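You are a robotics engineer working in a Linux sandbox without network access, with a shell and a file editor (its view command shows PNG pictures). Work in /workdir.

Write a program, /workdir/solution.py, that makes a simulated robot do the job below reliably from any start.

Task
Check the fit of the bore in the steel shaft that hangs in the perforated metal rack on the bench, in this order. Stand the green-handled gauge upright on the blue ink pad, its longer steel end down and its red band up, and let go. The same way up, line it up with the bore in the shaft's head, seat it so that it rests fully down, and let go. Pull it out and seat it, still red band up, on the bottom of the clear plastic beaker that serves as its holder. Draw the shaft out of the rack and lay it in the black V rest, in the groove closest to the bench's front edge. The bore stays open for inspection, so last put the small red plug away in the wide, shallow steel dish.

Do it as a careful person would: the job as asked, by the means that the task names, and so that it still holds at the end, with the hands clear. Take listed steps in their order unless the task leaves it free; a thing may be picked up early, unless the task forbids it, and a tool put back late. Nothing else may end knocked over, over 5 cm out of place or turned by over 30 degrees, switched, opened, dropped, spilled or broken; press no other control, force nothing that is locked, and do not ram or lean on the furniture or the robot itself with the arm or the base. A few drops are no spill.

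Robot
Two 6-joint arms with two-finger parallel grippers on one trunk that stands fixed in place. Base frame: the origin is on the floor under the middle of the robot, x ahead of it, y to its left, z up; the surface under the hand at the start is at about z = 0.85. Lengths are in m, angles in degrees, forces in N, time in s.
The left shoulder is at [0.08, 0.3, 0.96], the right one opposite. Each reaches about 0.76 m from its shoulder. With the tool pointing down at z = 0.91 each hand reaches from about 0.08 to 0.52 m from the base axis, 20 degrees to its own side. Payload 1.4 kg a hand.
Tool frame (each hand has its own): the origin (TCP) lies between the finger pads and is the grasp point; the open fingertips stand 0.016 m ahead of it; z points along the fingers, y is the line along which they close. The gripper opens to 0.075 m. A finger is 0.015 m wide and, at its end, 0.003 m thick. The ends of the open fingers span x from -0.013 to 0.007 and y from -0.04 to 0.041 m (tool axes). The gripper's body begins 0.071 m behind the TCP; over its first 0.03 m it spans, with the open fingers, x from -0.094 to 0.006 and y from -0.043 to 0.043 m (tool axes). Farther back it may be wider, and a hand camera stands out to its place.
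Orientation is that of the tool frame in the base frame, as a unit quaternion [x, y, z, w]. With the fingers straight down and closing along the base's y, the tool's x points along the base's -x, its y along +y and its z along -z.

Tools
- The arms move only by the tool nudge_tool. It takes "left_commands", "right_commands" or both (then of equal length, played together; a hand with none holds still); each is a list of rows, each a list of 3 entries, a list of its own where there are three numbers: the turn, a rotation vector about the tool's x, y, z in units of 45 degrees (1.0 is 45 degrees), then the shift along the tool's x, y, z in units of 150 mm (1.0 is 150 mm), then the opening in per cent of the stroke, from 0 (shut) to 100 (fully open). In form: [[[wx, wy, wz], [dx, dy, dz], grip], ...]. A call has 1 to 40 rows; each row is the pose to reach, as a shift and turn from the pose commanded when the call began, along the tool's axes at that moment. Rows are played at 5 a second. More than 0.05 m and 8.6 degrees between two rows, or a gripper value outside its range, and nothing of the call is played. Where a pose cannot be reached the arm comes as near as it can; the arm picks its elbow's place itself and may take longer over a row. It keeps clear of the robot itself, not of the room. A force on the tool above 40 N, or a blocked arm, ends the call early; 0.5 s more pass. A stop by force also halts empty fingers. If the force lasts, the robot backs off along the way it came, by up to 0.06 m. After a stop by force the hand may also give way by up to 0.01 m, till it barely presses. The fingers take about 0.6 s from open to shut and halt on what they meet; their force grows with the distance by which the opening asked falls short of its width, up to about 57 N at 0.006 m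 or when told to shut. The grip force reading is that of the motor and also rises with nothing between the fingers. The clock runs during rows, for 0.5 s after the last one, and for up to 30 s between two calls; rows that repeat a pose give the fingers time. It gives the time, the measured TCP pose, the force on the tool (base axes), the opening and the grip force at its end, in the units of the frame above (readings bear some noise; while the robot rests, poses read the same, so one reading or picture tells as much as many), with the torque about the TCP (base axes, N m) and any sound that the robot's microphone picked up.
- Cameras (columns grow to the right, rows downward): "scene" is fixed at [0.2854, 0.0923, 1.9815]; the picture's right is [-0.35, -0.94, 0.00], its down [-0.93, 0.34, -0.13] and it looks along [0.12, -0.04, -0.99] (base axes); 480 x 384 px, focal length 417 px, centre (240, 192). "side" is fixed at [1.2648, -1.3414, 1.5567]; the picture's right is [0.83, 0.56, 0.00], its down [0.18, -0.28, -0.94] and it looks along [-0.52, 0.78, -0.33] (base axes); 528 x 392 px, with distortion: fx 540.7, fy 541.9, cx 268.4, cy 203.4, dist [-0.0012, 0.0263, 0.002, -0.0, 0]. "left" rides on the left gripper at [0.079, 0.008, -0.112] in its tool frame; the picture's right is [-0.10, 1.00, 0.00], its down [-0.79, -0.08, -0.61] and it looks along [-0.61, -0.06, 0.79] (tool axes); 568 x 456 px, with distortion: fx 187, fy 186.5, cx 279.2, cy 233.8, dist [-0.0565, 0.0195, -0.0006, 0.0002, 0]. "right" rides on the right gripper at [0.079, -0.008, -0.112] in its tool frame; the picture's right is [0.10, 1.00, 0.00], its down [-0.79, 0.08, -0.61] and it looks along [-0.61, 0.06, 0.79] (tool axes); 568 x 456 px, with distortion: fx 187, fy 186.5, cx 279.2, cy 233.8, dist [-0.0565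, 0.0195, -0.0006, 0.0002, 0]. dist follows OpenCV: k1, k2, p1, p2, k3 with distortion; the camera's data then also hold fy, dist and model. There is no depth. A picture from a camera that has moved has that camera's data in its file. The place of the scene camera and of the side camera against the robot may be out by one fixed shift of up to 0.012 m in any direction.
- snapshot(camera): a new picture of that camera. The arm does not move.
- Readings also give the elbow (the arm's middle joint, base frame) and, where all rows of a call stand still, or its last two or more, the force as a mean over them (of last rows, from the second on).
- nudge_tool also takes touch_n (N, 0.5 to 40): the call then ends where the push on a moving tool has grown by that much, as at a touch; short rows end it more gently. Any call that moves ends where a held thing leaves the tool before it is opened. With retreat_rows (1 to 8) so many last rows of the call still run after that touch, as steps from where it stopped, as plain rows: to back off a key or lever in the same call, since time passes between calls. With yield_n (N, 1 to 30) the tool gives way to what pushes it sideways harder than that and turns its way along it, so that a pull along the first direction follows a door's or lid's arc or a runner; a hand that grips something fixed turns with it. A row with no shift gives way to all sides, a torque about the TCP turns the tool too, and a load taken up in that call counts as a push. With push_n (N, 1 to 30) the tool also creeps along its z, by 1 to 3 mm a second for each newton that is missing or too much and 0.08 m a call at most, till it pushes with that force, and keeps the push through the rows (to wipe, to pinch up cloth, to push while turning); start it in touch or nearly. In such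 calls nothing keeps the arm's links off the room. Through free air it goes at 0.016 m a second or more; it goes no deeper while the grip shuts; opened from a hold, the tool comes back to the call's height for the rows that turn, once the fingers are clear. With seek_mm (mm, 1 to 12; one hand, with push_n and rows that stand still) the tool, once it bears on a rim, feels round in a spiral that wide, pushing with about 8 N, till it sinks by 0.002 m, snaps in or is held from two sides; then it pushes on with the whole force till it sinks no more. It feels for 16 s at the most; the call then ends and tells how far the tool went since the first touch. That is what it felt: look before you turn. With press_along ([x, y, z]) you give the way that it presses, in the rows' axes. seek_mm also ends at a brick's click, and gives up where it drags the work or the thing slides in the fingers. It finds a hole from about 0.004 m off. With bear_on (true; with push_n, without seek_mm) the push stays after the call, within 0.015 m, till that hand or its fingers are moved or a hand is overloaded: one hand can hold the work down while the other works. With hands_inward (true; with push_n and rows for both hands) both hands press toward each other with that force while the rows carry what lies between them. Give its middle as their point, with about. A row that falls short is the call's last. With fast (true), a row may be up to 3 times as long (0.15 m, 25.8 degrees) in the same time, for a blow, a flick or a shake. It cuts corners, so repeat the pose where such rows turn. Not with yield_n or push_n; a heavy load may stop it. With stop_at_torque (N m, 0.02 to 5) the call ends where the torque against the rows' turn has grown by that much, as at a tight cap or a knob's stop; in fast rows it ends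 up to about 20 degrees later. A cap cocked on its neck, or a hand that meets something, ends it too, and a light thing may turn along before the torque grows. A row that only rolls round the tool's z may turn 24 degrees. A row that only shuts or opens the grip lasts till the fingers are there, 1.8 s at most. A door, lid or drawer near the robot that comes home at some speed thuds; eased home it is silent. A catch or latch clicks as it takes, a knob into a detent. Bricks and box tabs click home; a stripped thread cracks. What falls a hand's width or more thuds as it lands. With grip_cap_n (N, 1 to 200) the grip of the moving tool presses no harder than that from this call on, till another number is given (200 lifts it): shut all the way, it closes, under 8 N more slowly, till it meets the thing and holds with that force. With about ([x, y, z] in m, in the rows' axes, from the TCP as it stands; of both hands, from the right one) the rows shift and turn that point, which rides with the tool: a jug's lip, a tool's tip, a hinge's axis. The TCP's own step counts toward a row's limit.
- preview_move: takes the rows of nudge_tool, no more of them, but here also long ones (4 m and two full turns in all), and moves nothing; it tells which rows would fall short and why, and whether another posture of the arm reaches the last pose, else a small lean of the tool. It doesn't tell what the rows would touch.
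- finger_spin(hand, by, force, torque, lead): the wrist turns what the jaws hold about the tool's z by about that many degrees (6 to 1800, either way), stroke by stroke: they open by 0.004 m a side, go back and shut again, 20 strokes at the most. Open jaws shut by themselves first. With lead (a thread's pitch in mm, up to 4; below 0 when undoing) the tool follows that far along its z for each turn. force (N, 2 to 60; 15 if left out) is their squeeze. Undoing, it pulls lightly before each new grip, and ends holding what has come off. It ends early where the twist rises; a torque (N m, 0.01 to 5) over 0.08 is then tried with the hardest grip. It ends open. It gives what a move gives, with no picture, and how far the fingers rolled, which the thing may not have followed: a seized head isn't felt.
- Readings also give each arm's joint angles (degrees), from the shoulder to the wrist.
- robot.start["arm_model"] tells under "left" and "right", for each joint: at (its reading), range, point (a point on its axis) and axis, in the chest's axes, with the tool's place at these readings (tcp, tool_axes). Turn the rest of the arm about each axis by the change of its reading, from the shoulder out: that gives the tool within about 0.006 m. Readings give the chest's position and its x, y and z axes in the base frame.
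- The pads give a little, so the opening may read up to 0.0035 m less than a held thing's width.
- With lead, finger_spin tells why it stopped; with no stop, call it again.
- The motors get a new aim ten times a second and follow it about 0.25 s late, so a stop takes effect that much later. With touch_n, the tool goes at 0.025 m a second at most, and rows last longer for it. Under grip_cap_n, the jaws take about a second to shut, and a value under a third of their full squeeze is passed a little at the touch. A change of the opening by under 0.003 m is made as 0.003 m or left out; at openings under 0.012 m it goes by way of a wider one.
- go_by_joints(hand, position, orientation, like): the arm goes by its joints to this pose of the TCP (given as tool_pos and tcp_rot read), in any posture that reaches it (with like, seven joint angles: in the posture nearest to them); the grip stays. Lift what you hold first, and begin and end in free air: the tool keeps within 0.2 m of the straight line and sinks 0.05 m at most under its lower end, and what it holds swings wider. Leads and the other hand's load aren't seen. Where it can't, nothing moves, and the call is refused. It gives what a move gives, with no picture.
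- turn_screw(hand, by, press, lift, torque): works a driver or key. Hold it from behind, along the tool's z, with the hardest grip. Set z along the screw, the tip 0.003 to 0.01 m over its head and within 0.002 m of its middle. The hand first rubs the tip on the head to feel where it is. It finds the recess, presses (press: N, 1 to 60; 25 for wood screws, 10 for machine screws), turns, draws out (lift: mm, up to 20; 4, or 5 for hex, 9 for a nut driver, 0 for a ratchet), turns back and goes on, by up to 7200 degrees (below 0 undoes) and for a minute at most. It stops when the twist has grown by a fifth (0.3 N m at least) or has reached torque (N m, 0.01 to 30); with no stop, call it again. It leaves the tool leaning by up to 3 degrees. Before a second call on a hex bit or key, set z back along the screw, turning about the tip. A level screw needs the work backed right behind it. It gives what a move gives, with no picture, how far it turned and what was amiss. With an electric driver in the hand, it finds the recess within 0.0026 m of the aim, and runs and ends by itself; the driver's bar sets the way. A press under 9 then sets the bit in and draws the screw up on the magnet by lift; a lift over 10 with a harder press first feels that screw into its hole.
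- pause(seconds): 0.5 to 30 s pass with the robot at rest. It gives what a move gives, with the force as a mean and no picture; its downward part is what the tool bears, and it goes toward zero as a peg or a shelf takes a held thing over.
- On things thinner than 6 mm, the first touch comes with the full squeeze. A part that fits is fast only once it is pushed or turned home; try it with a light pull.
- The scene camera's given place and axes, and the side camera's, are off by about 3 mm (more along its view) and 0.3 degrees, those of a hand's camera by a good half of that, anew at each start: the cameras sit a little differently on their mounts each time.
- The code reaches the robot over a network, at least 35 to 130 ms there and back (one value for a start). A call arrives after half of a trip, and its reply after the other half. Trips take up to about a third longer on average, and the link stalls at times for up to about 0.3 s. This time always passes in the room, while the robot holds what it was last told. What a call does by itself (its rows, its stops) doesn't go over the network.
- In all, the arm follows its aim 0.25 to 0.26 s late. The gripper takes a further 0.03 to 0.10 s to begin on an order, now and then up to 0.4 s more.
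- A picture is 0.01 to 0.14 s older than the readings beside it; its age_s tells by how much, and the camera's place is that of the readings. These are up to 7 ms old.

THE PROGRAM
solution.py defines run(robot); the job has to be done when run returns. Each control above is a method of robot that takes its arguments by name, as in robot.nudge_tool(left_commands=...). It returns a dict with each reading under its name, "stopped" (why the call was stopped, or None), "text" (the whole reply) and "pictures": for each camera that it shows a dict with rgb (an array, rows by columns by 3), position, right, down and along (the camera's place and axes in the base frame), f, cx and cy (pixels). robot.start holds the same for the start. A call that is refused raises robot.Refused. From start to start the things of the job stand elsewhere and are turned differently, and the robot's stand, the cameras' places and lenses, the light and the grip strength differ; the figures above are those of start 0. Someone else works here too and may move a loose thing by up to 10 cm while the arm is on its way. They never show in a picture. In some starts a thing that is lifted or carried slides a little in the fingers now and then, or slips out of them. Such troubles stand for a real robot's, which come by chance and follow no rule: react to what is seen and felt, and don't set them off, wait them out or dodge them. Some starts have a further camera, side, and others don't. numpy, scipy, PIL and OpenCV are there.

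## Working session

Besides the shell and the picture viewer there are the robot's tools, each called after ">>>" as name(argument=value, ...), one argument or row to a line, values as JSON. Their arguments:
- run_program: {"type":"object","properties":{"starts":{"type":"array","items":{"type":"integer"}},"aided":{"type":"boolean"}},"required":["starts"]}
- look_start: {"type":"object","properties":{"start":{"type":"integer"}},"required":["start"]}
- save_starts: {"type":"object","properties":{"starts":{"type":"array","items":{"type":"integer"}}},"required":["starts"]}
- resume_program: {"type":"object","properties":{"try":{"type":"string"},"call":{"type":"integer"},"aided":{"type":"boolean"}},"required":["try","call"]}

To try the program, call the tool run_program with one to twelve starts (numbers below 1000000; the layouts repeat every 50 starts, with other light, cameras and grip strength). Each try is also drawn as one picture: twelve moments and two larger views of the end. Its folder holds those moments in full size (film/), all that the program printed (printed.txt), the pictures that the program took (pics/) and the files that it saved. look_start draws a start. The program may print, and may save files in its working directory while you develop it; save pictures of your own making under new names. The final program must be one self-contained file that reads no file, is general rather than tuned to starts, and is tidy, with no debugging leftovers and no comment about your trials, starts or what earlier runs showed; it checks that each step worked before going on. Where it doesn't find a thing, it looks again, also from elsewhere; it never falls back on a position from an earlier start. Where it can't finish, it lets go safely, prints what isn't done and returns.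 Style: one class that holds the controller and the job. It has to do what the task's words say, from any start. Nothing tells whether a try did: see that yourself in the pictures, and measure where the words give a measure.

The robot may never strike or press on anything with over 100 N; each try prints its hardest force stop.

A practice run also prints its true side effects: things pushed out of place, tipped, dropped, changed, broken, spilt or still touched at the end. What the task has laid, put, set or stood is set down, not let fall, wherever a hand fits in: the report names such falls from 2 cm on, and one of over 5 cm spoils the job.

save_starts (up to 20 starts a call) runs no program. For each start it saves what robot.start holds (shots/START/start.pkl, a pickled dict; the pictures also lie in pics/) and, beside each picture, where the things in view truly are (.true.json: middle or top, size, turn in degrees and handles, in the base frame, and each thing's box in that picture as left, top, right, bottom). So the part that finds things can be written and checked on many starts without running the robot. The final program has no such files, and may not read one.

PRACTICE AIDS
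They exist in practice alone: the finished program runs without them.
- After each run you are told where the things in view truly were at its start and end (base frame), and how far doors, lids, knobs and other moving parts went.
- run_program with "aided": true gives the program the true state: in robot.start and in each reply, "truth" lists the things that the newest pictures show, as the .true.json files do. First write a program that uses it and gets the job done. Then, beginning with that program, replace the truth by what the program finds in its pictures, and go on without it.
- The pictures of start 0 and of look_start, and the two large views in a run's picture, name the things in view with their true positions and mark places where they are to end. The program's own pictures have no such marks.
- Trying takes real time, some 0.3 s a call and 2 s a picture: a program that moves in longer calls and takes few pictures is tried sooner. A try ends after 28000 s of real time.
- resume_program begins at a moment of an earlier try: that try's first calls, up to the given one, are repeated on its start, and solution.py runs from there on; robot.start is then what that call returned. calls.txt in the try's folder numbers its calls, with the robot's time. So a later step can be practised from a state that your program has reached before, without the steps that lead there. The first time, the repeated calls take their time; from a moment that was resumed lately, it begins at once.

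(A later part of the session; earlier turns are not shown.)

View /workdir/v/a.png

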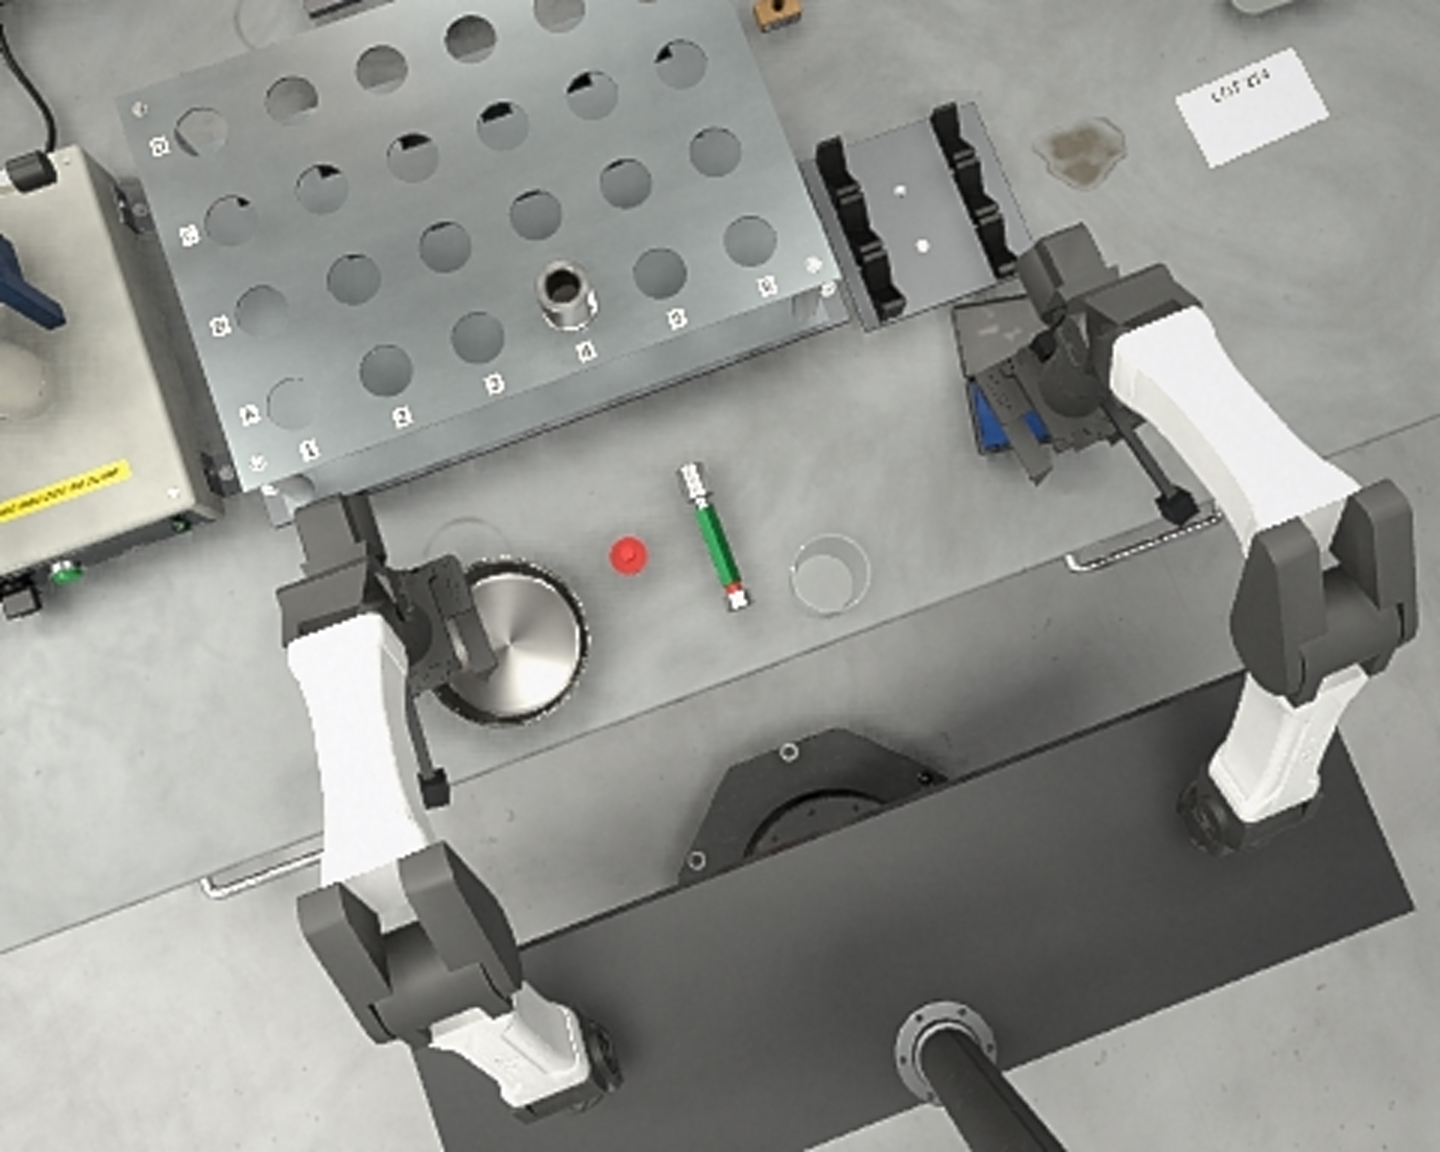

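View /workdir/v/b.png

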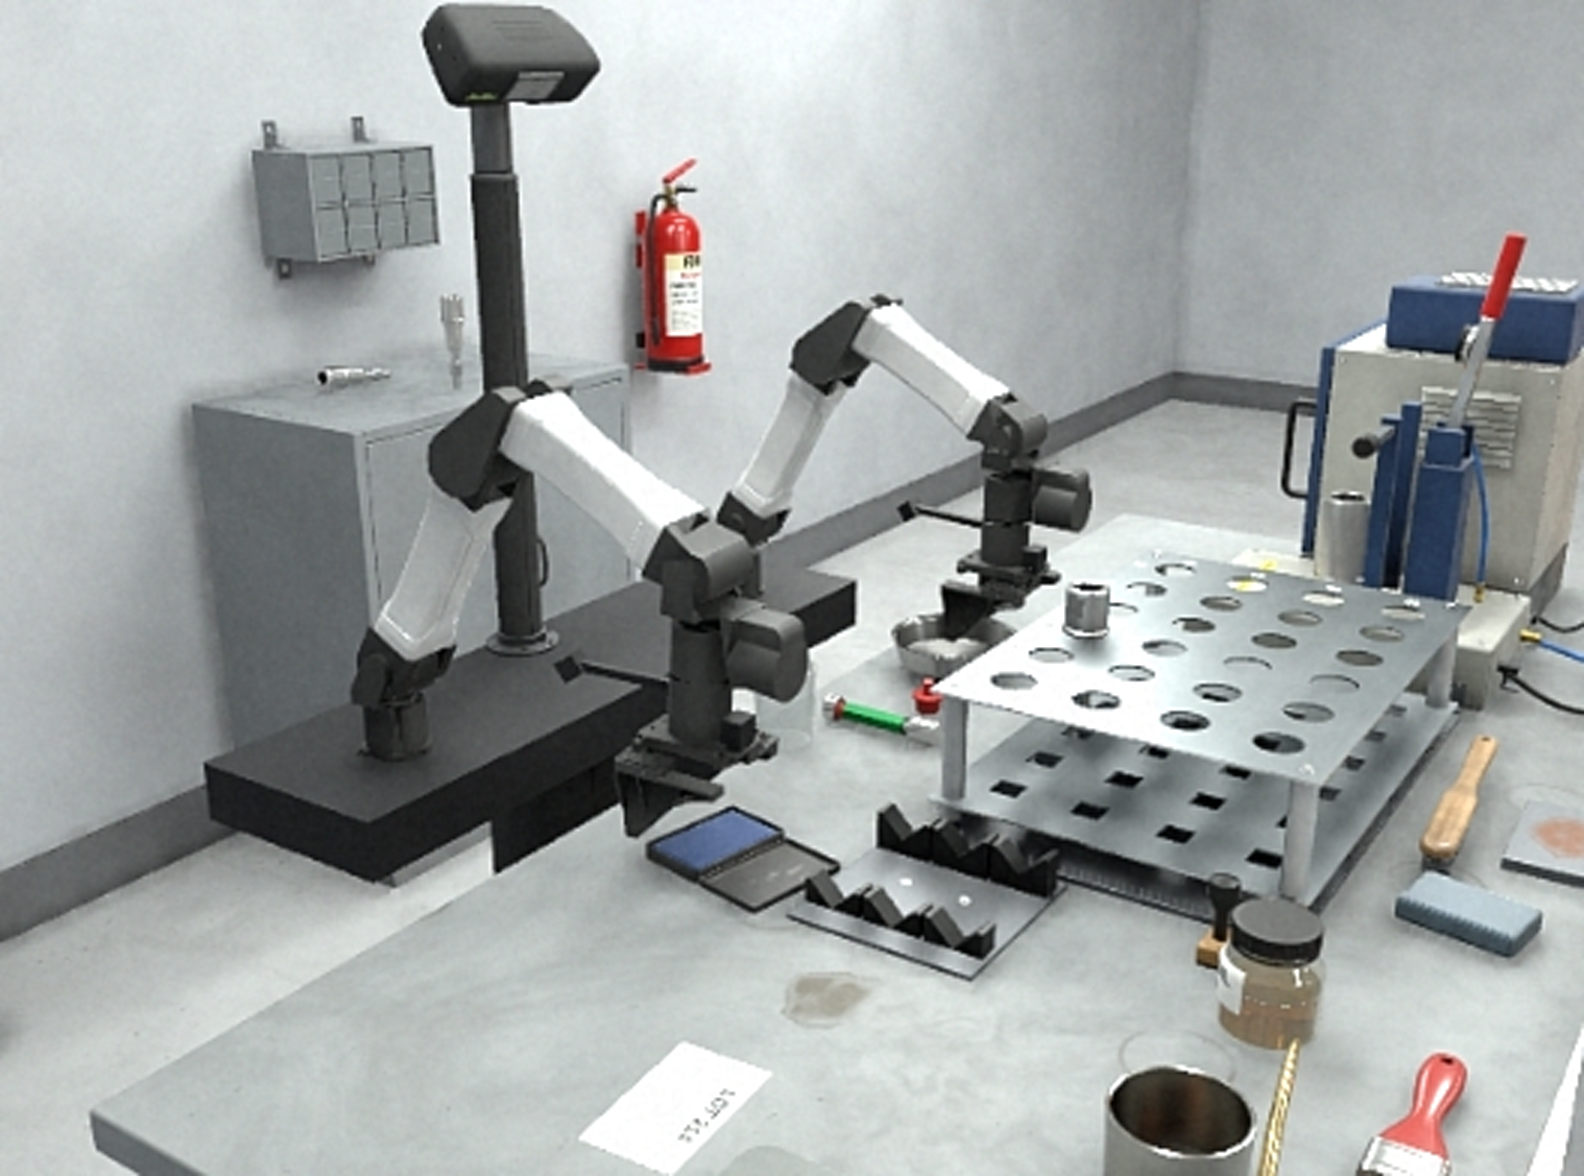

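View /workdir/v/c.png

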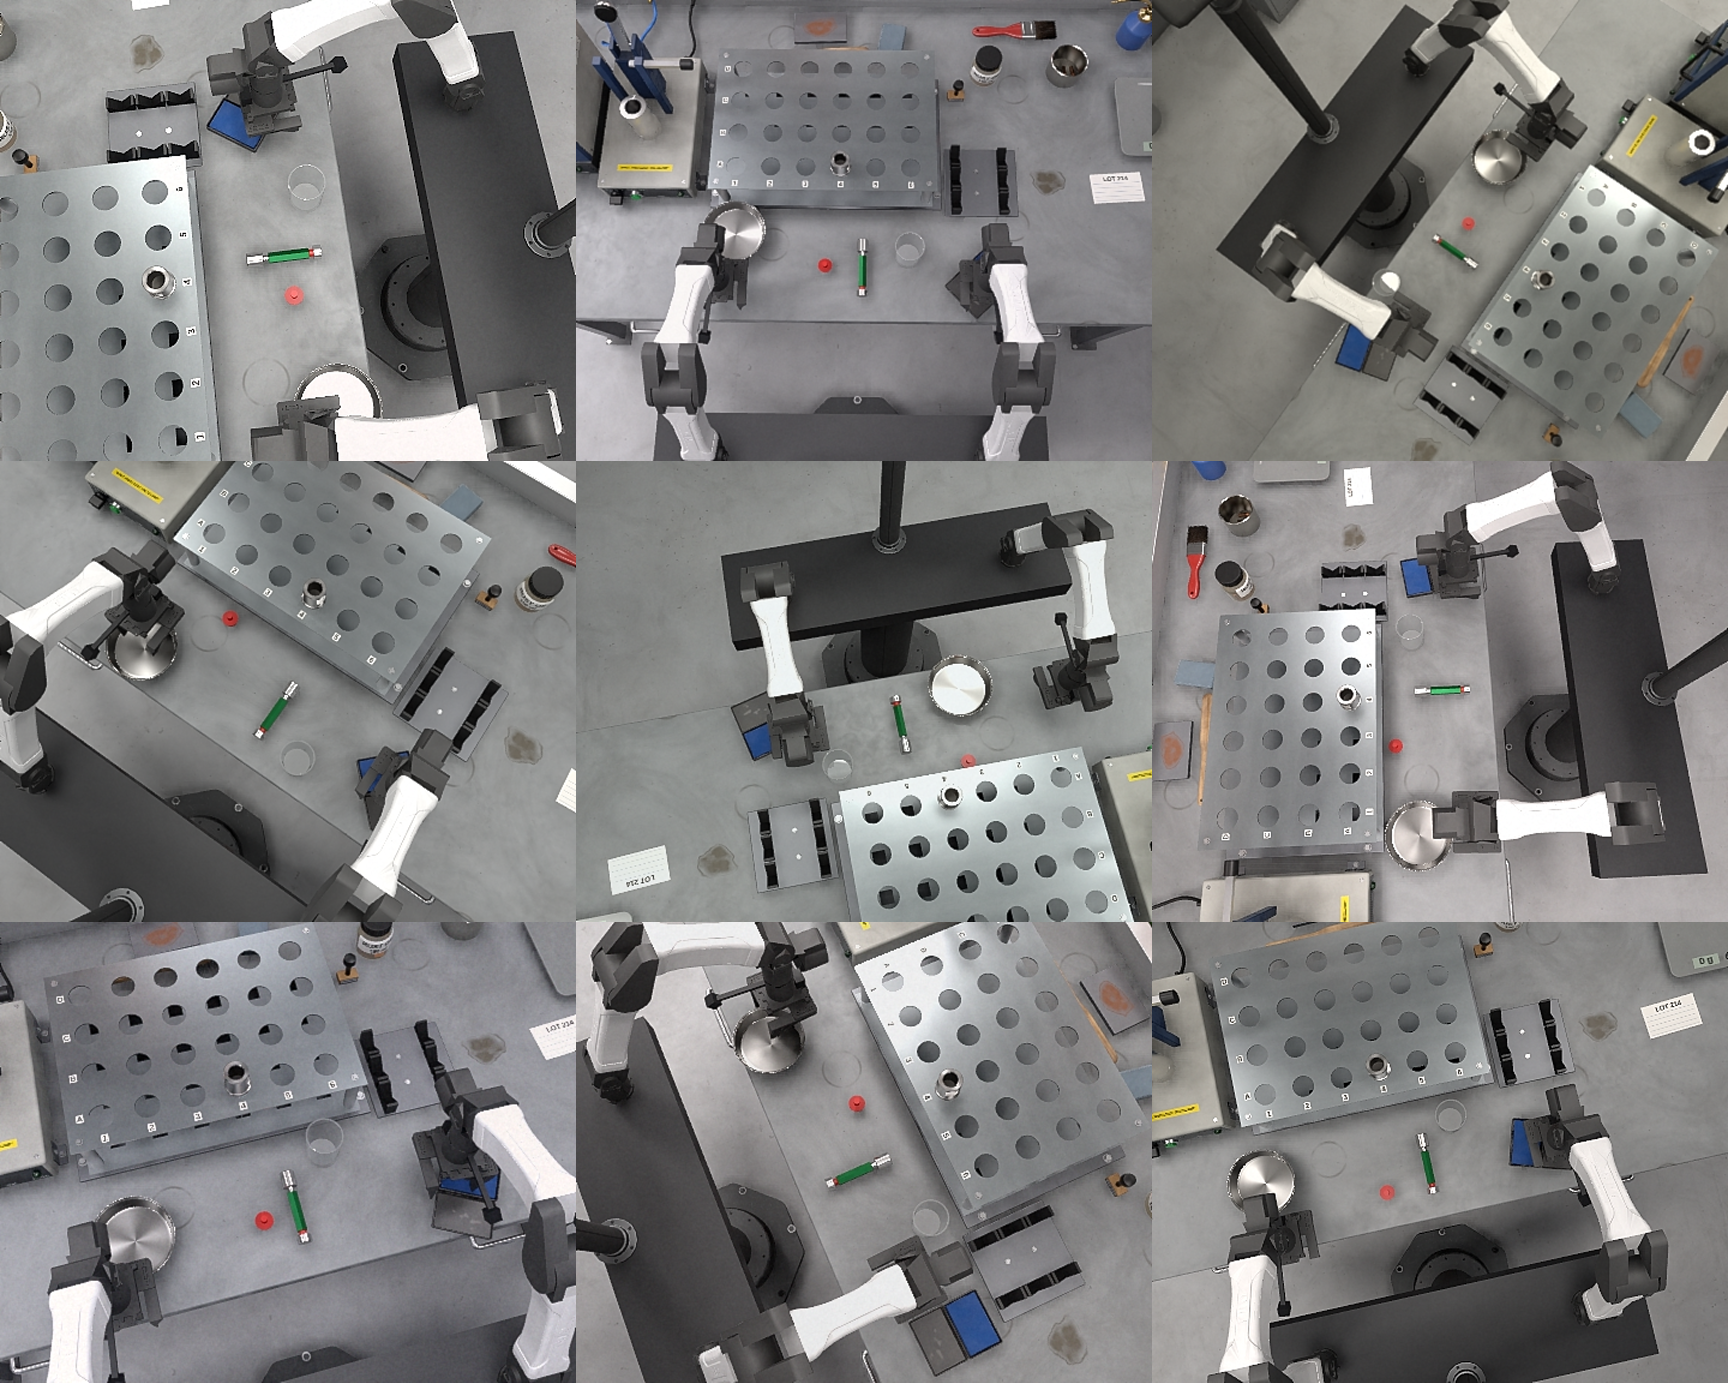

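```bash
cd /workdir; cat > dev/kin.py <<'E'
import numpy as np, pickle
from scipy.spatial.transform import Rotation as Rot
def rotv(v): return Rot.from_rotvec(v).as_matrix()
class Arm:
    def __init__(s,m,chest):
        k=[0,1,3,4,5,6]
        s.at=np.radians(np.array(m['at'])[k]); s.rng=np.radians(np.array(m['range'])[k])
        s.pt=np.array(m['point'])[k]+chest; s.ax=np.array(m['axis'])[k]; s.ax/=np.linalg.norm(s.ax,axis=1)[:,None]
        s.tcp=np.array(m['tcp'])+chest; s.R=Rot.from_matrix(np.array(m['tool_axes']).T).as_matrix()
    def fk(s,q,full=False):
        R=np.eye(3); t=np.zeros(3); P=[];A=[]
        for i in range(6):
            P.append(R@s.pt[i]+t);A.append(R@s.ax[i])
            Ri=rotv(s.ax[i]*(q[i]-s.at[i]))
            t=R@(s.pt[i]-Ri@s.pt[i])+t; R=R@Ri
        p=R@s.tcp+t; Rt=R@s.R
        return (p,Rt,np.array(P),np.array(A)) if full else (p,Rt)
if __name__=='__main__':
    np.set_printoptions(precision=4,suppress=True,linewidth=150)
    for st in [0,1,2,3]:
        d=pickle.load(open(f'shots/{st}/start.pkl','rb'))
        for h in ['left','right']:
            a=Arm(d['arm_model'][h],np.array(d['chest position']))
            p,R,P,A=a.fk(np.radians([0,0,0,0,90,0]),True)
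            print(st,h,p,R.T.ravel())
            if st<1: print(P);print(A)
        print(d['left_tool_pos'],d['right_tool_pos'],d['left_joint angles'],d['right_joint angles'])
    for st in range(50):
        d=pickle.load(open(f'shots/{st}/start.pkl','rb'))
        P=d['pictures']
        print(st,P['scene']['position'],P['scene']['f'],P['scene'].get('dist'),P['left']['f'],P['right']['f'],P['left']['rgb'].shape,P['side']['position'],d['left_tool_pos'],d['right_tool_pos'])
E
python3 dev/kin.py
```

```text
0 left [0.064  0.3001 1.7092] [ 1.     -0.0001  0.0001  0.0001  1.     -0.     -0.0001  0.      1.    ]
[[ 0.0601  0.3001  0.9191]
 [ 0.0801  0.3001  0.96  ]
 [ 0.0801  0.3001  1.2239]
 [ 0.02    0.3001  1.4689]
 [-0.0195  0.3002  1.543 ]
 [ 0.02    0.3001  1.5782]]
[[ 0.      0.     -1.    ]
 [-0.      1.      0.    ]
 [-0.      1.     -0.    ]
 [-0.      1.      0.    ]
 [-1.     -0.     -0.    ]
 [ 0.0001 -0.0001 -1.    ]]
0 right [ 0.0642 -0.2999  1.7093] [ 1.  0. -0. -0.  1.  0.  0. -0.  1.]
[[ 0.0601 -0.2999  0.9191]
 [ 0.0801 -0.2999  0.96  ]
 [ 0.0801 -0.2999  1.224 ]
 [ 0.0201 -0.2998  1.469 ]
 [-0.0193 -0.2999  1.543 ]
 [ 0.0202 -0.2999  1.5783]]
[[ 0.  0.  1.]
 [-0.  1.  0.]
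 [-0.  1. -0.]
 [-0.  1. -0.]
 [ 1.  0. -0.]
 [ 0. -0.  1.]]
[0.3991, 0.3031, 0.8859] [0.3996, -0.2981, 0.8846] [-0.3, 26.7, 0.0, 93.1, 59.7, 90.3, -0.3] [0.3, 26.8, 0.0, 93.2, 59.4, 90.0, -0.1]
1 left [0.0638 0.3001 1.7093] [ 1.      0.0001 -0.     -0.0001  1.     -0.      0.      0.      1.    ]
1 right [ 0.064  -0.2999  1.7094] [ 1.     -0.      0.0001  0.      1.     -0.     -0.0001  0.      1.    ]
[0.3971, 0.3001, 0.8869] [0.398, -0.3, 0.8859] [0.2, 26.6, 0.0, 93.0, 60.4, 90.3, -0.3] [0.2, 26.6, 0.0, 93.2, 59.8, 90.4, -0.2]
2 left [0.064  0.3    1.7093] [ 1.     -0.0002 -0.0001  0.0002  1.      0.      0.0001 -0.      1.    ]
2 right [ 0.0639 -0.2999  1.7094] [ 1.     -0.0002 -0.      0.0002  1.      0.      0.     -0.      1.    ]
[0.3969, 0.2999, 0.8859] [0.3986, -0.2996, 0.8857] [0.1, 26.7, 0.0, 93.1, 60.3, 90.1, -0.3] [-0.1, 26.6, 0.0, 93.2, 59.7, 89.6, -0.2]
3 left [0.0639 0.3    1.7094] [ 1.     -0.0001  0.0001  0.0001  1.     -0.     -0.0001  0.      1.    ]
3 right [ 0.0639 -0.3001  1.7094] [ 1.     -0.0001 -0.      0.0001  1.      0.      0.     -0.      1.    ]
[0.3972, 0.2969, 0.8865] [0.3983, -0.3, 0.8852] [0.4, 26.6, 0.0, 93.1, 60.2, 89.6, -0.3] [0.2, 26.7, 0.0, 93.2, 59.8, 90.4, -0.3]
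0 [0.2854 0.0923 1.9815] 417.0 None 187.0 187.0 (456, 568, 3) [ 1.2648 -1.3414  1.5567] [0.3991, 0.3031, 0.8859] [0.3996, -0.2981, 0.8846]
1 [0.467  0.2326 1.9769] 515.7 None 187.0 187.0 (456, 568, 3) [ 0.9729 -0.7446  1.2392] [0.3971, 0.3001, 0.8869] [0.398, -0.3, 0.8859]
2 [ 0.1555 -0.0273  2.3277] 527.5 None 187.0 187.0 (456, 568, 3) [0.6372 0.8684 1.3719] [0.3969, 0.2999, 0.8859] [0.3986, -0.2996, 0.8857]
3 [ 0.4734 -0.1643  2.0078] 361.0 None 187.0 187.0 (456, 568, 3) [ 1.1548 -0.5032  1.4106] [0.3972, 0.2969, 0.8865] [0.3983, -0.3, 0.8852]
4 [ 0.2853 -0.1643  2.0136] 472.5 None 187.0 187.0 (456, 568, 3) [ 0.981  -1.1356  1.338 ] [0.3991, 0.2978, 0.8874] [0.3987, -0.2998, 0.886]
5 [ 0.8064 -0.22    2.2969] 527.5 None 187.0 187.0 (456, 568, 3) [ 0.1923 -1.6818  1.5076] [0.3974, 0.3009, 0.8864] [0.3982, -0.303, 0.8854]
6 [0.5185 0.3078 1.9794] 387.7 None 187.0 187.0 (456, 568, 3) [ 0.9278 -0.7935  1.3081] [0.3969, 0.2998, 0.886] [0.3985, -0.3029, 0.8847]
7 [0.1636 0.0776 1.971 ] 522.8 None 187.0 187.0 (456, 568, 3) [ 0.2113 -1.2377  1.3905] [0.3063, 0.3003, 0.8862] [0.4002, -0.3011, 0.886]
8 [ 0.3664 -0.2793  1.9985] 480.4 None 187.0 187.0 (456, 568, 3) [ 1.6708 -0.9551  1.7653] [0.3994, 0.3018, 0.886] [0.3977, -0.2983, 0.8849]
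9 [ 0.395  -0.0393  2.0336] 428.7 None 187.0 187.0 (456, 568, 3) [0.5931 1.2608 1.4025] [0.3066, 0.3027, 0.8864] [0.3966, -0.3015, 0.8859]
10 [0.0966 0.0262 2.3119] 527.5 None 187.0 187.0 (456, 568, 3) [ 1.1715 -0.3747  1.4587] [0.3981, 0.3004, 0.8853] [0.3967, -0.3016, 0.8845]
11 [0.3203 0.2377 1.9492] 527.5 None 187.0 187.0 (456, 568, 3) [ 1.0867 -0.6075  1.4436] [0.3974, 0.2981, 0.8865] [0.3988, -0.3002, 0.8854]
12 [0.6268 0.1649 1.9798] 508.4 None 187.0 187.0 (456, 568, 3) [ 1.0091 -1.1724  1.4316] [0.3973, 0.2991, 0.8865] [0.3984, -0.2995, 0.8855]
13 [ 0.5514 -0.1276  1.9876] 387.6 None 187.0 187.0 (456, 568, 3) [ 0.8761 -0.8433  1.2468] [0.3977, 0.3019, 0.8866] [0.3982, -0.3, 0.8855]
14 [0.583  0.3118 1.9637] 388.4 None 187.0 187.0 (456, 568, 3) [ 0.8234 -0.798   1.296 ] [0.3978, 0.3004, 0.8845] [0.3962, -0.3027, 0.8842]
15 [ 0.3801 -0.0989  2.0357] 472.3 None 187.0 187.0 (456, 568, 3) [ 0.3401 -1.329   1.4867] [0.3069, 0.2981, 0.8824] [0.3028, -0.2979, 0.8842]
16 [0.4796 0.2677 1.9853] 468.5 None 187.0 187.0 (456, 568, 3) [ 1.1783 -1.331   1.583 ] [0.3028, 0.3011, 0.8865] [0.3996, -0.3004, 0.8856]
17 [ 0.7756 -0.084   1.9759] 455.5 None 187.0 187.0 (456, 568, 3) [ 0.8919 -1.1372  1.4562] [0.3066, 0.3002, 0.8849] [0.3971, -0.2997, 0.8843]
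18 [ 0.4906 -0.2675  1.972 ] 394.0 None 187.0 187.0 (456, 568, 3) [-0.7027 -0.673   1.3971] [0.3974, 0.3025, 0.8861] [0.3982, -0.2977, 0.8856]
19 [0.5635 0.3176 1.9599] 429.6 None 187.0 187.0 (456, 568, 3) [ 1.1656 -0.3623  1.3676] [0.3054, 0.3001, 0.8859] [0.3942, -0.303, 0.8857]
20 [0.3224 0.3362 2.0004] 388.3 None 187.0 187.0 (456, 568, 3) [-0.3045  2.0447  1.7341] [0.3974, 0.3005, 0.8867] [0.3977, -0.3012, 0.8858]
21 [0.3791 0.199  1.9538] 526.5 None 187.0 187.0 (456, 568, 3) [ 0.8689 -1.1761  1.3073] [0.395, 0.3026, 0.888] [0.3986, -0.2975, 0.8858]
22 [0.6057 0.0613 2.0285] 435.8 None 187.0 187.0 (456, 568, 3) [0.6333 0.8655 1.4064] [0.3065, 0.3006, 0.8867] [0.3997, -0.3003, 0.8858]
23 [ 0.3829 -0.1432  2.0113] 366.3 None 187.0 187.0 (456, 568, 3) [ 0.6103 -0.9681  1.2216] [0.3083, 0.3001, 0.8857] [0.3067, -0.3014, 0.8849]
24 [0.1681 0.0904 1.951 ] 441.2 None 187.0 187.0 (456, 568, 3) [ 0.7797 -0.8227  1.3892] [0.3982, 0.301, 0.8866] [0.3975, -0.2974, 0.8857]
25 [ 0.34   -0.199   1.9753] 348.3 None 187.0 187.0 (456, 568, 3) [ 1.2211 -1.4556  1.6397] [0.3991, 0.3025, 0.8845] [0.3966, -0.3024, 0.8845]
26 [0.3951 0.0891 1.989 ] 527.0 None 187.0 187.0 (456, 568, 3) [ 0.0871 -1.1379  1.5048] [0.3976, 0.3018, 0.8843] [0.3975, -0.3018, 0.8846]
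27 [ 0.7477 -0.1588  1.9528] 499.6 None 187.0 187.0 (456, 568, 3) [ 0.2491 -1.2592  1.3515] [0.3064, 0.3024, 0.8848] [0.3976, -0.3011, 0.8842]
28 [0.3591 0.3034 2.0324] 384.7 None 187.0 187.0 (456, 568, 3) [0.6376 0.9587 1.4187] [0.3065, 0.3023, 0.8885] [0.4014, -0.2987, 0.888]
29 [ 0.3942 -0.2986  2.0076] 370.2 None 187.0 187.0 (456, 568, 3) [1.0994 0.4824 1.4148] [0.3955, 0.3007, 0.8924] [0.306, -0.3001, 0.8843]
30 [ 0.3243 -0.0828  1.9777] 450.6 None 187.0 187.0 (456, 568, 3) [ 0.9178 -0.73    1.2761] [0.3078, 0.3008, 0.8859] [0.3954, -0.3001, 0.8852]
31 [ 0.6542 -0.1914  1.9852] 399.9 None 187.0 187.0 (456, 568, 3) [ 0.9271 -0.7568  1.2449] [0.3023, 0.2997, 0.8881] [0.3993, -0.3027, 0.8844]
32 [ 0.1536 -0.3664  2.283 ] 527.5 None 187.0 187.0 (456, 568, 3) [0.7403 0.7391 1.3085] [0.3065, 0.3019, 0.8849] [0.3978, -0.2971, 0.8842]
33 [0.3103 0.1452 2.04  ] 404.5 None 187.0 187.0 (456, 568, 3) [0.5852 2.0878 1.9364] [0.3058, 0.3004, 0.8859] [0.3974, -0.2975, 0.8857]
34 [0.4238 0.1543 2.0008] 513.5 None 187.0 187.0 (456, 568, 3) [0.4036 0.8557 1.4584] [0.3056, 0.3019, 0.8861] [0.3981, -0.3001, 0.8858]
35 [ 0.5648 -0.2541  2.3295] 527.5 None 187.0 187.0 (456, 568, 3) [ 0.9721 -0.6609  1.3952] [0.3035, 0.3003, 0.8936] [0.3991, -0.3026, 0.8864]
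36 [ 0.698  -0.3237  1.9343] 400.2 None 187.0 187.0 (456, 568, 3) [ 1.1006 -1.052   1.535 ] [0.3996, 0.3019, 0.8865] [0.3986, -0.3005, 0.8853]
37 [ 0.6504 -0.1514  2.0094] 386.1 None 187.0 187.0 (456, 568, 3) [ 1.2719 -0.3132  1.4614] [0.3038, 0.3021, 0.8868] [0.3965, -0.303, 0.8843]
38 [0.7146 0.1965 1.9716] 474.5 None 187.0 187.0 (456, 568, 3) [ 0.7969 -1.2391  1.3673] [0.3984, 0.2997, 0.886] [0.3942, -0.2991, 0.8849]
39 [0.8103 0.2198 2.2706] 527.5 None 187.0 187.0 (456, 568, 3) [ 1.0337 -0.5988  1.2324] [0.3963, 0.3009, 0.8861] [0.3981, -0.3029, 0.8856]
40 [0.6252 0.3905 2.3238] 527.5 None 187.0 187.0 (456, 568, 3) [0.6866 0.9245 1.2295] [0.3973, 0.301, 0.8855] [0.3987, -0.2999, 0.8846]
41 [0.4222 0.1511 2.0055] 423.4 None 187.0 187.0 (456, 568, 3) [ 0.884  -0.7987  1.4233] [0.3066, 0.3028, 0.885] [0.3042, -0.298, 0.8844]
42 [ 0.3701 -0.4436  2.3157] 527.5 None 187.0 187.0 (456, 568, 3) [ 1.0749 -0.6485  1.3914] [0.3983, 0.2991, 0.8852] [0.3967, -0.3016, 0.8845]
43 [0.4739 0.5339 2.2566] 490.5 None 187.0 187.0 (456, 568, 3) [ 0.8727 -1.1718  1.3086] [0.3972, 0.2994, 0.8855] [0.3982, -0.3014, 0.8843]
44 [ 0.5942 -0.3504  1.9392] 377.3 None 187.0 187.0 (456, 568, 3) [ 0.3452 -1.6809  1.5379] [0.3972, 0.3007, 0.8857] [0.3997, -0.3037, 0.8864]
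45 [ 0.3534 -0.3818  1.9332] 445.8 None 187.0 187.0 (456, 568, 3) [ 0.8498 -1.2114  1.2783] [0.3974, 0.2991, 0.8859] [0.3949, -0.3022, 0.8851]
46 [0.4132 0.2784 2.0032] 382.0 None 187.0 187.0 (456, 568, 3) [ 0.8962 -0.7296  1.3205] [0.3056, 0.2981, 0.8848] [0.3959, -0.3004, 0.8847]
47 [ 0.3885 -0.2585  2.0017] 448.8 None 187.0 187.0 (456, 568, 3) [ 0.5779 -1.2817  1.3212] [0.3939, 0.3004, 0.8905] [0.3981, -0.3012, 0.8855]
48 [0.3469 0.1019 2.0117] 438.5 None 187.0 187.0 (456, 568, 3) [1.1811 0.3347 1.4496] [0.3084, 0.299, 0.8859] [0.3977, -0.2978, 0.8856]
49 [ 0.5165 -0.2284  1.9727] 396.6 None 187.0 187.0 (456, 568, 3) [ 0.9877 -0.6948  1.406 ] [0.3972, 0.2999, 0.8846] [0.3977, -0.3017, 0.8845]
```

```bash
cd /workdir; cat > dev/lib.py <<'E'
import numpy as np, pickle, time
from scipy.spatial.transform import Rotation as Rot
np.set_printoptions(precision=4,suppress=True,linewidth=170)
def rotv(v): return Rot.from_rotvec(np.asarray(v,float)).as_matrix()
def logr(R): return Rot.from_matrix(R).as_rotvec()
def Rz(a): return rotv([0,0,np.radians(a)])
def Ry(a): return rotv([0,np.radians(a),0])
def Rx(a): return rotv([np.radians(a),0,0])
def ori(yaw,pitch,roll=0): return Rz(yaw)@Ry(90+pitch)@Rz(roll)
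SIDE={'left':1,'right':-1}
L1=0.264;L2=np.hypot(0.06,0.245);A2=np.arctan2(0.06,0.245)
def ik(hand,p,R):
    w=np.asarray(p)-R@[0.044,0,0.1663]-[0.06,0.3*SIDE[hand],0.96]
    q1=np.arctan2(w[1],w[0])
    a,b,c=Rot.from_matrix(rotv([0,0,-q1])@R).as_euler('YXZ')
    if a<-1: a+=2*np.pi
    r=np.hypot(w[0],w[1])-0.02-0.074*np.sin(a); z=w[2]-0.074*np.cos(a)
    d=np.hypot(r,z)
    ce=np.clip((d*d-L1*L1-L2*L2)/(2*L1*L2),-1,1); e=np.arccos(ce)
    q2=np.arctan2(r,z)-np.arctan2(L2*np.sin(e),L1+L2*np.cos(e)); q3=e+A2; q4=a-q2-q3
    s=-SIDE[hand]
    return np.degrees([s*q1,q2,q3,q4,np.pi/2+s*b,s*c]),L1+L2-d
class Dev:
    def __init__(s,robot):
        s.r=robot; s.last=robot.start; s.log=[]; s.grip={'left':100,'right':100}; s.n=0
    def pose(s,h): return np.array(s.last[h+'_tool_pos']),Rot.from_quat(s.last[h+'_tcp_rot']).as_matrix()
    def call(s,name,**k):
        t=time.time(); o=getattr(s.r,name)(**k)
        if 'left_tool_pos' in o: s.last=o
        s.dt=time.time()-t
        return o
    def show(s,h,tag=''):
        o=s.last; print(tag,'t',o['time'],h,o[h+'_tool_pos'],'q',o[h+'_joint angles'],'F',o[h+'_ft_force'],'T',o[h+'_ft_torque'],'gap',o[h+'_finger_gap'],o[h+'_finger_force'],o['stopped'],'real %.1f'%s.dt)
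    def move(s,h,p,R=None,grip=None,step=0.025,astep=6,hold=0,tag='',**k):
        p0,R0=s.pose(h)
        if R is None: R=R0
        if grip is not None: s.grip[h]=grip
        d=R0.T@(np.asarray(p)-p0); w=np.degrees(logr(R0.T@R))
        n=int(max(1,np.ceil(np.linalg.norm(d)/step),np.ceil(np.linalg.norm(w)/astep)))
        n=min(n,40-hold)
        rows=[[(w*(i+1)/n/45).tolist(),(d*(i+1)/n/0.15).tolist(),s.grip[h]] for i in range(n)]
        rows+=[rows[-1]]*hold
        o=s.call('nudge_tool',**{h+'_commands':rows},**k)
        p1,R1=s.pose(h)
        s.show(h,tag); print('    err mm',(p1-p)*1000,'deg',np.degrees(logr(R1@R.T)))
        return o
    def goto(s,h,p,R,tag=''):
        o=s.call('go_by_joints',hand=h,position=list(map(float,p)),orientation=Rot.from_matrix(R).as_quat().tolist())
        p1,R1=s.pose(h)
        s.show(h,tag); print('    err mm',(p1-p)*1000,'deg',np.degrees(logr(R1@R.T)))
        return o
    def snap(s,cam,tag=''):
        o=s.call('snapshot',camera=cam)
        rec=dict(tag=tag,cam=cam,pic=dict(o['pictures'][cam]),read={k:v for k,v in s.last.items() if k not in('pictures','truth')},truth=o.get('truth'))
        rec['pic']['rgb']=np.array(rec['pic']['rgb'])
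        pickle.dump(rec,open('snap_%03d_%s_%s.pkl'%(s.n,cam,tag),'wb')); s.n+=1
        return o
E
cat > /tmp/t.py <<'E'
import sys; sys.path.insert(0,'/workdir/dev')
from lib import *
print(ik('right',[0.3996, -0.2981, 0.8846],Rot.from_quat([-0.004, 1.0, 0.0, 0.005]).as_matrix()))
print(ik('left',[0.3991, 0.3031, 0.8859],Rot.from_quat([-0.001, 1.0, 0.003, 0.004]).as_matrix()))
print(ori(0,90))
E
python3 /tmp/t.py
cat dev/lib.py > solution.py; cat >> solution.py <<'E'
def run(robot):
    import os
    print(os.getcwd(), os.listdir('.'), os.path.exists('/workdir/dev/lib.py'))
    D=Dev(robot)
    for h in ['right','left']:
        p,R=D.pose(h)
        o=D.move(h,p+[0,0,0.15]); print(o['text']); print(o.keys(), list(o['pictures']))
    D.snap('scene','up')
    h='right'
    D.move(h,[0.42,-0.25,1.0],ori(0,90)); D.snap(h,'pad')
    D.move(h,[0.55,-0.25,0.95],ori(0,60)); D.snap(h,'vrest')
    D.move(h,[0.55,-0.25,0.95],ori(0,60))
    D.move(h,[0.53,-0.22,1.02],ori(15,70)); D.snap(h,'vrest2')
    D.goto(h,[0.45,-0.06,1.02],ori(30,80)); D.snap(h,'beaker')
    D.move(h,[0.48,0.03,0.98],ori(0,90)); D.snap(h,'gauge')
    D.move(h,[0.47,0.03,0.92],ori(0,90)); D.snap(h,'gauge2')
    D.move(h,[0.47,0.03,1.05],ori(0,90));
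    D.move(h,[0.57,0.03,1.08],ori(33,45)); D.snap(h,'shaft')
    D.move(h,[0.62,0.06,1.10],ori(33,25)); D.snap(h,'shaft2')
    D.move(h,[0.59,0.04,1.05],ori(33,15)); D.snap(h,'shaft3')
    D.snap('side','s'); D.snap('scene','s')
    h='left'
    D.move(h,[0.50,0.16,1.0],ori(-30,70)); D.snap(h,'plug')
    print(D.last['text'])
E
```

```text
(array([ 0.3368, 26.7845, 93.1701, 59.4724, 90.0011, -0.1215]), np.float64(0.11900094518584287))
(array([-0.3283, 26.7064, 92.9997, 59.8339, 90.3416, -0.2151]), np.float64(0.11851137327270012))
[[-1.  0.  0.]
 [ 0.  1.  0.]
 [-0.  0. -1.]]
```

>>> run_program(
  starts=[0],
  aided=true,
)

```text
start 0: the program crashed; ended at 9 s after 11 calls; force stops 0; side effects: none; picture: runs/004_start0/film.png
truly, at the start (base frame, m): green plug gauge middle [0.447, 0.03, 0.863], turned -90.0 degrees; ink pad top [0.459, -0.286, 0.864], turned -101.0 degrees; shaft bore at A4 top [0.65, 0.082, 0.999], turned -90.0 degrees; beaker top [0.373, -0.048, 0.854], turned -59.0 degrees; steel shaft middle [0.65, 0.082, 0.948], turned -16.0 degrees; black V rest front groove top [0.61, -0.25, 0.868], turned -90.0 degrees; red bore plug middle [0.457, 0.109, 0.867], turned 150.0 degrees; steel parts dish middle [0.42, 0.237, 0.871], turned 101.0 degrees; ink pad middle [0.495, -0.293, 0.858], turned -101.0 degrees; right bench drawer middle [0.483, -0.379, 0.74], slid to 0.0 (shut 0.0, open 0.34); plastic beaker middle [0.373, -0.048, 0.893], turned -59.0 degrees; left bench drawer middle [0.483, 0.52, 0.74], slid to 0.0 (shut 0.0, open 0.34); leak tester start button middle [0.61, 0.578, 0.886], slid to -0.0 (shut 0.0, open 0.004); leak tester power switch middle [0.607, 0.627, 0.879], turned to 0.0 degrees (shut 0.0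, open 90.0); route card middle [0.66, -0.6, 0.85], turned -86.0 degrees
truly, at the end (base frame, m): green plug gauge middle [0.447, 0.03, 0.863], turned -90.0 degrees; ink pad top [0.459, -0.286, 0.864], turned -101.0 degrees; shaft bore at A4 top [0.65, 0.082, 0.999], turned -90.0 degrees; beaker top [0.373, -0.048, 0.854], turned -59.0 degrees; steel shaft middle [0.65, 0.082, 0.948], turned -16.0 degrees; black V rest front groove top [0.61, -0.25, 0.868], turned -90.0 degrees; red bore plug middle [0.457, 0.109, 0.867], turned 150.0 degrees; steel parts dish middle [0.42, 0.237, 0.871], turned 101.0 degrees; ink pad middle [0.495, -0.293, 0.858], turned -101.0 degrees; plastic beaker middle [0.373, -0.048, 0.893], turned -59.0 degrees; right bench drawer middle [0.483, -0.379, 0.74], slid to 0.0 (shut 0.0, open 0.34); left bench drawer middle [0.483, 0.52, 0.74], slid to 0.0 (shut 0.0, open 0.34); leak tester start button middle [0.61, 0.578, 0.886], slid to -0.0 (shut 0.0, open 0.004); inspection stamp middle [0.905, -0.205, 0.887], turned -90.0 degrees; leak tester power switch middle [0.607, 0.627, 0.879], turned to 0.0 degrees (shut 0.0, open 90.0); route card middle [0.66, -0.6, 0.85], turned -86.0 degrees
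truly, parts that move: right bench drawer slides from 0 (shut) to 340 (open) mm: 0 at the start, 0 to 0 on the way, 0 at the end; left bench drawer slides from 0 (shut) to 340 (open) mm: 0 at the start, 0 to 0 on the way, 0 at the end; leak tester start button slides from 0 (shut) to 4 (open) mm: -0 at the start, -0 to -0 on the way, -0 at the end; leak tester power switch turns from 0 (shut) to 90 (open) degrees: 0 at the start, 0 to 0 on the way, 0 at the end
, 25.1, 0.0, 66.2, 86.0, 90.0, 0.0]
right_elbow: [0.192, -0.299, 1.199]
left joints allow a turn about the tool's z of: [120.0, -120.0]
chest position: [0.0001, 0.0001, 0.96]
chest axes: [[1.0, 0.0, 0.0], [0.0, 1.0, 0.0], [0.0, 0.0, 1.0]]
dict_keys(['stopped', 'text', 'time', 'left_tool_pos', 'left_tcp_rot', 'left_ft_force', 'left_ft_torque', 'left_finger_gap', 'left_finger_force', 'left_joint angles', 'left_elbow', 'left hand out of reach, approached as far as the arm can', 'right_tool_pos', 'right_tcp_rot', 'right_ft_force', 'right_ft_torque', 'right_finger_gap', 'right_finger_force', 'right_joint angles', 'right_elbow', "left joints allow a turn about the tool's z of", 'chest position', 'chest axes', 'truth', 'pictures']) []
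 t 4.5 right [0.4107, -0.2745, 1.0038] q [3.7, 27.0, 0.0, 65.2, 85.8, 89.9, 3.2] F [-4.9, -0.4, -3.1] T [0.03, -0.2, 0.01] gap 0.075 0.1 None real 0.5
    err mm [ -9.3 -24.5   3.8] deg [ 0.2292 -1.9479  0.4583]
 t 6.5 right [0.5397, -0.2505, 0.9502] q [6.4, 30.7, 0.0, 74.0, 47.0, 93.0, 6.0] F [-5.8, -0.1, 0.4] T [0.0, 0.07, 0.04] gap 0.075 0.0 None real 1.1
    err mm [-10.3  -0.5   0.2] deg [ 0.1998  1.6216 -0.3026]
 t 7.3 right [0.5484, -0.2512, 0.9462] q [6.2, 31.8, 0.0, 73.5, 45.4, 93.0, 5.5] F [-6.9, -0.9, -3.1] T [-0.01, -0.01, -0.09] gap 0.075 0.1 None real 0.5
    err mm [-1.6 -1.2 -3.8] deg [ 0.1404  0.5654 -0.081 ]
 t 8.7 right [0.5444, -0.2191, 1.0229] q [9.6, 46.9, 0.0, 28.4, 81.0, 89.1, -4.9] F [-11.2, -2.3, -5.9] T [0.02, -0.39, -0.09] gap 0.075 0.0 None real 0.7
    err mm [14.4  0.9  2.9] deg [-0.1782 -3.8685 -0.5338]
Traceback (most recent call last):
  File "solution.py", line 71, in run
    D.goto(h,[0.45,-0.06,1.02],ori(30,80)); D.snap(h,'beaker')
    ~~~~~~^^^^^^^^^^^^^^^^^^^^^^^^^^^^^^^^
  File "solution.py", line 48, in goto
    o=s.call('go_by_joints',hand=h,position=list(map(float,p)),orientation=Rot.from_matrix(R).as_quat().tolist())
  File "solution.py", line 28, in call
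    t=time.time(); o=getattr(s.r,name)(**k)
                     ~~~~~~~~~~~~~~~~~^^^^^
Refused: it found no way there; nothing moved
```

```bash
cd /workdir; ls -R runs/004_start0; cat runs/004_start0/printed.txt | head -70; cat runs/004_start0/calls.txt; ls
```

```text
runs/004_start0:
calls.txt
film
film.png
pics
printed.txt
snap_000_scene_up.pkl
snap_001_right_pad.pkl
snap_002_right_vrest.pkl
snap_003_right_vrest2.pkl
solution.py

runs/004_start0/film:
00_0s.png
01_0s.png
02_4s.png
03_4s.png
04_4s.png
05_4s.png
06_9s.png
07_9s.png
08_9s.png
09_9s.png
10_9s.png
11_9s.png

runs/004_start0/pics:
000_left.json
000_left.png
000_right.json
000_right.png
000_scene.json
000_scene.png
000_side.json
000_side.png
003_scene.json
003_scene.png
005_right.json
005_right.png
007_right.json
007_right.png
011_right.json
011_right.png
/workdir/runs/004_start0 ['.link', 'solution.py', 'printed.txt', 'pics'] True
 t 1.8 right [0.4055, -0.2968, 1.0117] q [0.5, 25.1, 0.0, 66.2, 86.0, 90.0, 0.0] F [-4.3, 0.0, -3.2] T [0.01, -0.25, 0.02] gap 0.075 0.0 None real 1.1
    err mm [  5.9   1.3 -22.9] deg [ 0.0087 -2.1767  0.    ]
time: 1.8
left_tool_pos: [0.3992, 0.3034, 0.8859]
left_tcp_rot: [-0.001, 1.0, 0.003, 0.004]
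left_ft_force: [0.0, 1.0, -0.3]
left_ft_torque: [-0.02, 0.0, 0.01]
left_finger_gap: 0.075
left_finger_force: 0.0
left_joint angles: [-0.4, 26.7, 0.0, 93.1, 59.7, 90.3, -0.3]
left_elbow: [0.198, 0.3009, 1.1958]
right_tool_pos: [0.4055, -0.2968, 1.0117]
right_tcp_rot: [-0.004, 1.0, 0.0, 0.024]
right_ft_force: [-4.3, 0.0, -3.2]
right_ft_torque: [0.01, -0.25, 0.02]
right_finger_gap: 0.075
right_finger_force: 0.0
right_joint angles: [0.5, 25.1, 0.0, 66.2, 86.0, 90.0, 0.0]
right_elbow: [0.192, -0.299, 1.199]
right hand out of reach, approached as far as the arm can: row 6 (row 6: joint 4 at its end (1 is at the shoulder); short by 0.023 m and 0.0 degrees)
right joints allow a turn about the tool's z of: [120.0, -120.0]
chest position: [0.0001, 0.0001, 0.96]
chest axes: [[1.0, 0.0, 0.0], [0.0, 1.0, 0.0], [0.0, 0.0, 1.0]]
dict_keys(['stopped', 'text', 'time', 'left_tool_pos', 'left_tcp_rot', 'left_ft_force', 'left_ft_torque', 'left_finger_gap', 'left_finger_force', 'left_joint angles', 'left_elbow', 'right_tool_pos', 'right_tcp_rot', 'right_ft_force', 'right_ft_torque', 'right_finger_gap', 'right_finger_force', 'right_joint angles', 'right_elbow', 'right hand out of reach, approached as far as the arm can', "right joints allow a turn about the tool's z of", 'chest position', 'chest axes', 'truth', 'pictures']) []
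 t 3.5 left [0.3991, 0.3037, 1.0112] q [-0.4, 24.8, 0.0, 66.9, 86.9, 90.3, -0.3] F [-5.0, 0.3, -3.5] T [-0.01, -0.11, -0.01] gap 0.075 0.1 None real 0.9
    err mm [ -0.1   0.3 -24.7] deg [ 0.0009 -0.9167 -0.0027]
time: 3.5
left_tool_pos: [0.3991, 0.3037, 1.0112]
left_tcp_rot: [-0.001, 1.0, 0.003, 0.012]
left_ft_force: [-5.0, 0.3, -3.5]
left_ft_torque: [-0.01, -0.11, -0.01]
left_finger_gap: 0.075
left_finger_force: 0.1
left_joint angles: [-0.4, 24.8, 0.0, 66.9, 86.9, 90.3, -0.3]
left_elbow: [0.191, 0.301, 1.2001]
left hand out of reach, approached as far as the arm can: row 6 (row 6: joint 4 at its end (1 is at the shoulder); short by 0.005 m and 0.0 degrees)
right_tool_pos: [0.4056, -0.2968, 1.0117]
right_tcp_rot: [-0.004, 1.0, 0.0, 0.024]
right_ft_force: [-4.8, -0.4, -3.6]
right_ft_torque: [-0.01, -0.23, 0.02]
right_finger_gap: 0.075
right_finger_force: 0.0
right_joint angles: [0.5, 25.1, 0.0, 66.2, 86.0, 90.0, 0.0]
right_elbow: [0.192, -0.299, 1.199]
left joints allow a turn about the tool's z of: [120.0, -120.0]
chest position: [0.0001, 0.0001, 0.96]
chest axes: [[1.0, 0.0, 0.0], [0.0, 1.0, 0.0], [0.0, 0.0, 1.0]]
dict_keys(['stopped', 'text', 'time', 'left_tool_pos', 'left_tcp_rot', 'left_ft_force', 'left_ft_torque', 'left_finger_gap', 'left_finger_force', 'left_joint angles', 'left_elbow', 'left hand out of reach, approached as far as the arm can', 'right_tool_pos', 'right_tcp_rot', 'right_ft_force', 'right_ft_torque', 'right_finger_gap', 'right_finger_force', 'right_joint angles', 'right_elbow', "left joints allow a turn about the tool's z of", 'chest position', 'chest axes', 'truth', 'pictures']) []
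 t 4.5 right [0.4107, -0.2745, 1.0038] q [3.7, 27.0, 0.0, 65.2, 85.8, 89.9, 3.2] F [-4.9, -0.4, -3.1] T [0.03, -0.2, 0.01] gap 0.075 0.1 None real 0.5
    err mm [ -9.3 -24.5   3.8] deg [ 0.2292 -1.9479  0.4583]
 t 6.5 right [0.5397, -0.2505, 0.9502] q [6.4, 30.7, 0.0, 74.0, 47.0, 93.0, 6.0] F [-5.8, -0.1, 0.4] T [0.0, 0.07, 0.04] gap 0.075 0.0 None real 1.1
    err mm [-10.3  -0.5   0.2] deg [ 0.1998  1.6216 -0.3026]
 t 7.3 right [0.5484, -0.2512, 0.9462] q [6.2, 31.8, 0.0, 73.5, 45.4, 93.0, 5.5] F [-6.9, -0.9, -3.1] T [-0.01, -0.01, -0.09] gap 0.075 0.1 None real 0.5
    err mm [-1.6 -1.2 -3.8] deg [ 0.1404  0.5654 -0.081 ]
 t 8.7 right [0.5444, -0.2191, 1.0229] q [9.6, 46.9, 0.0, 28.4, 81.0, 89.1, -4.9] F [-11.2, -2.3, -5.9] T [0.02, -0.39, -0.09] gap 0.075 0.0 None real 0.7
    err mm [14.4  0.9  2.9] deg [-0.1782 -3.8685 -0.5338]
Traceback (most recent call last):
  File "solution.py", line 71, in run
    D.goto(h,[0.45,-0.06,1.02],ori(30,80)); D.snap(h,'beaker')
    ~~~~~~^^^^^^^^^^^^^^^^^^^^^^^^^^^^^^^^
  File "solution.py", line 48, in goto
    o=s.call('go_by_joints',hand=h,position=list(map(float,p)),orientation=Rot.from_matrix(R).as_quat().tolist())
  File "solution.py", line 28, in call
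    t=time.time(); o=getattr(s.r,name)(**k)
                     ~~~~~~~~~~~~~~~~~^^^^^
1 1.8 s nudge_tool
2 3.5 s nudge_tool
3 3.5 s snapshot
4 4.5 s nudge_tool
5 4.6 s snapshot
6 6.5 s nudge_tool
7 6.6 s snapshot
8 7.3 s nudge_tool
9 8.7 s nudge_tool
10 8.7 s snapshot
dev
pics
runs
shots
solution.py
start0
v
```

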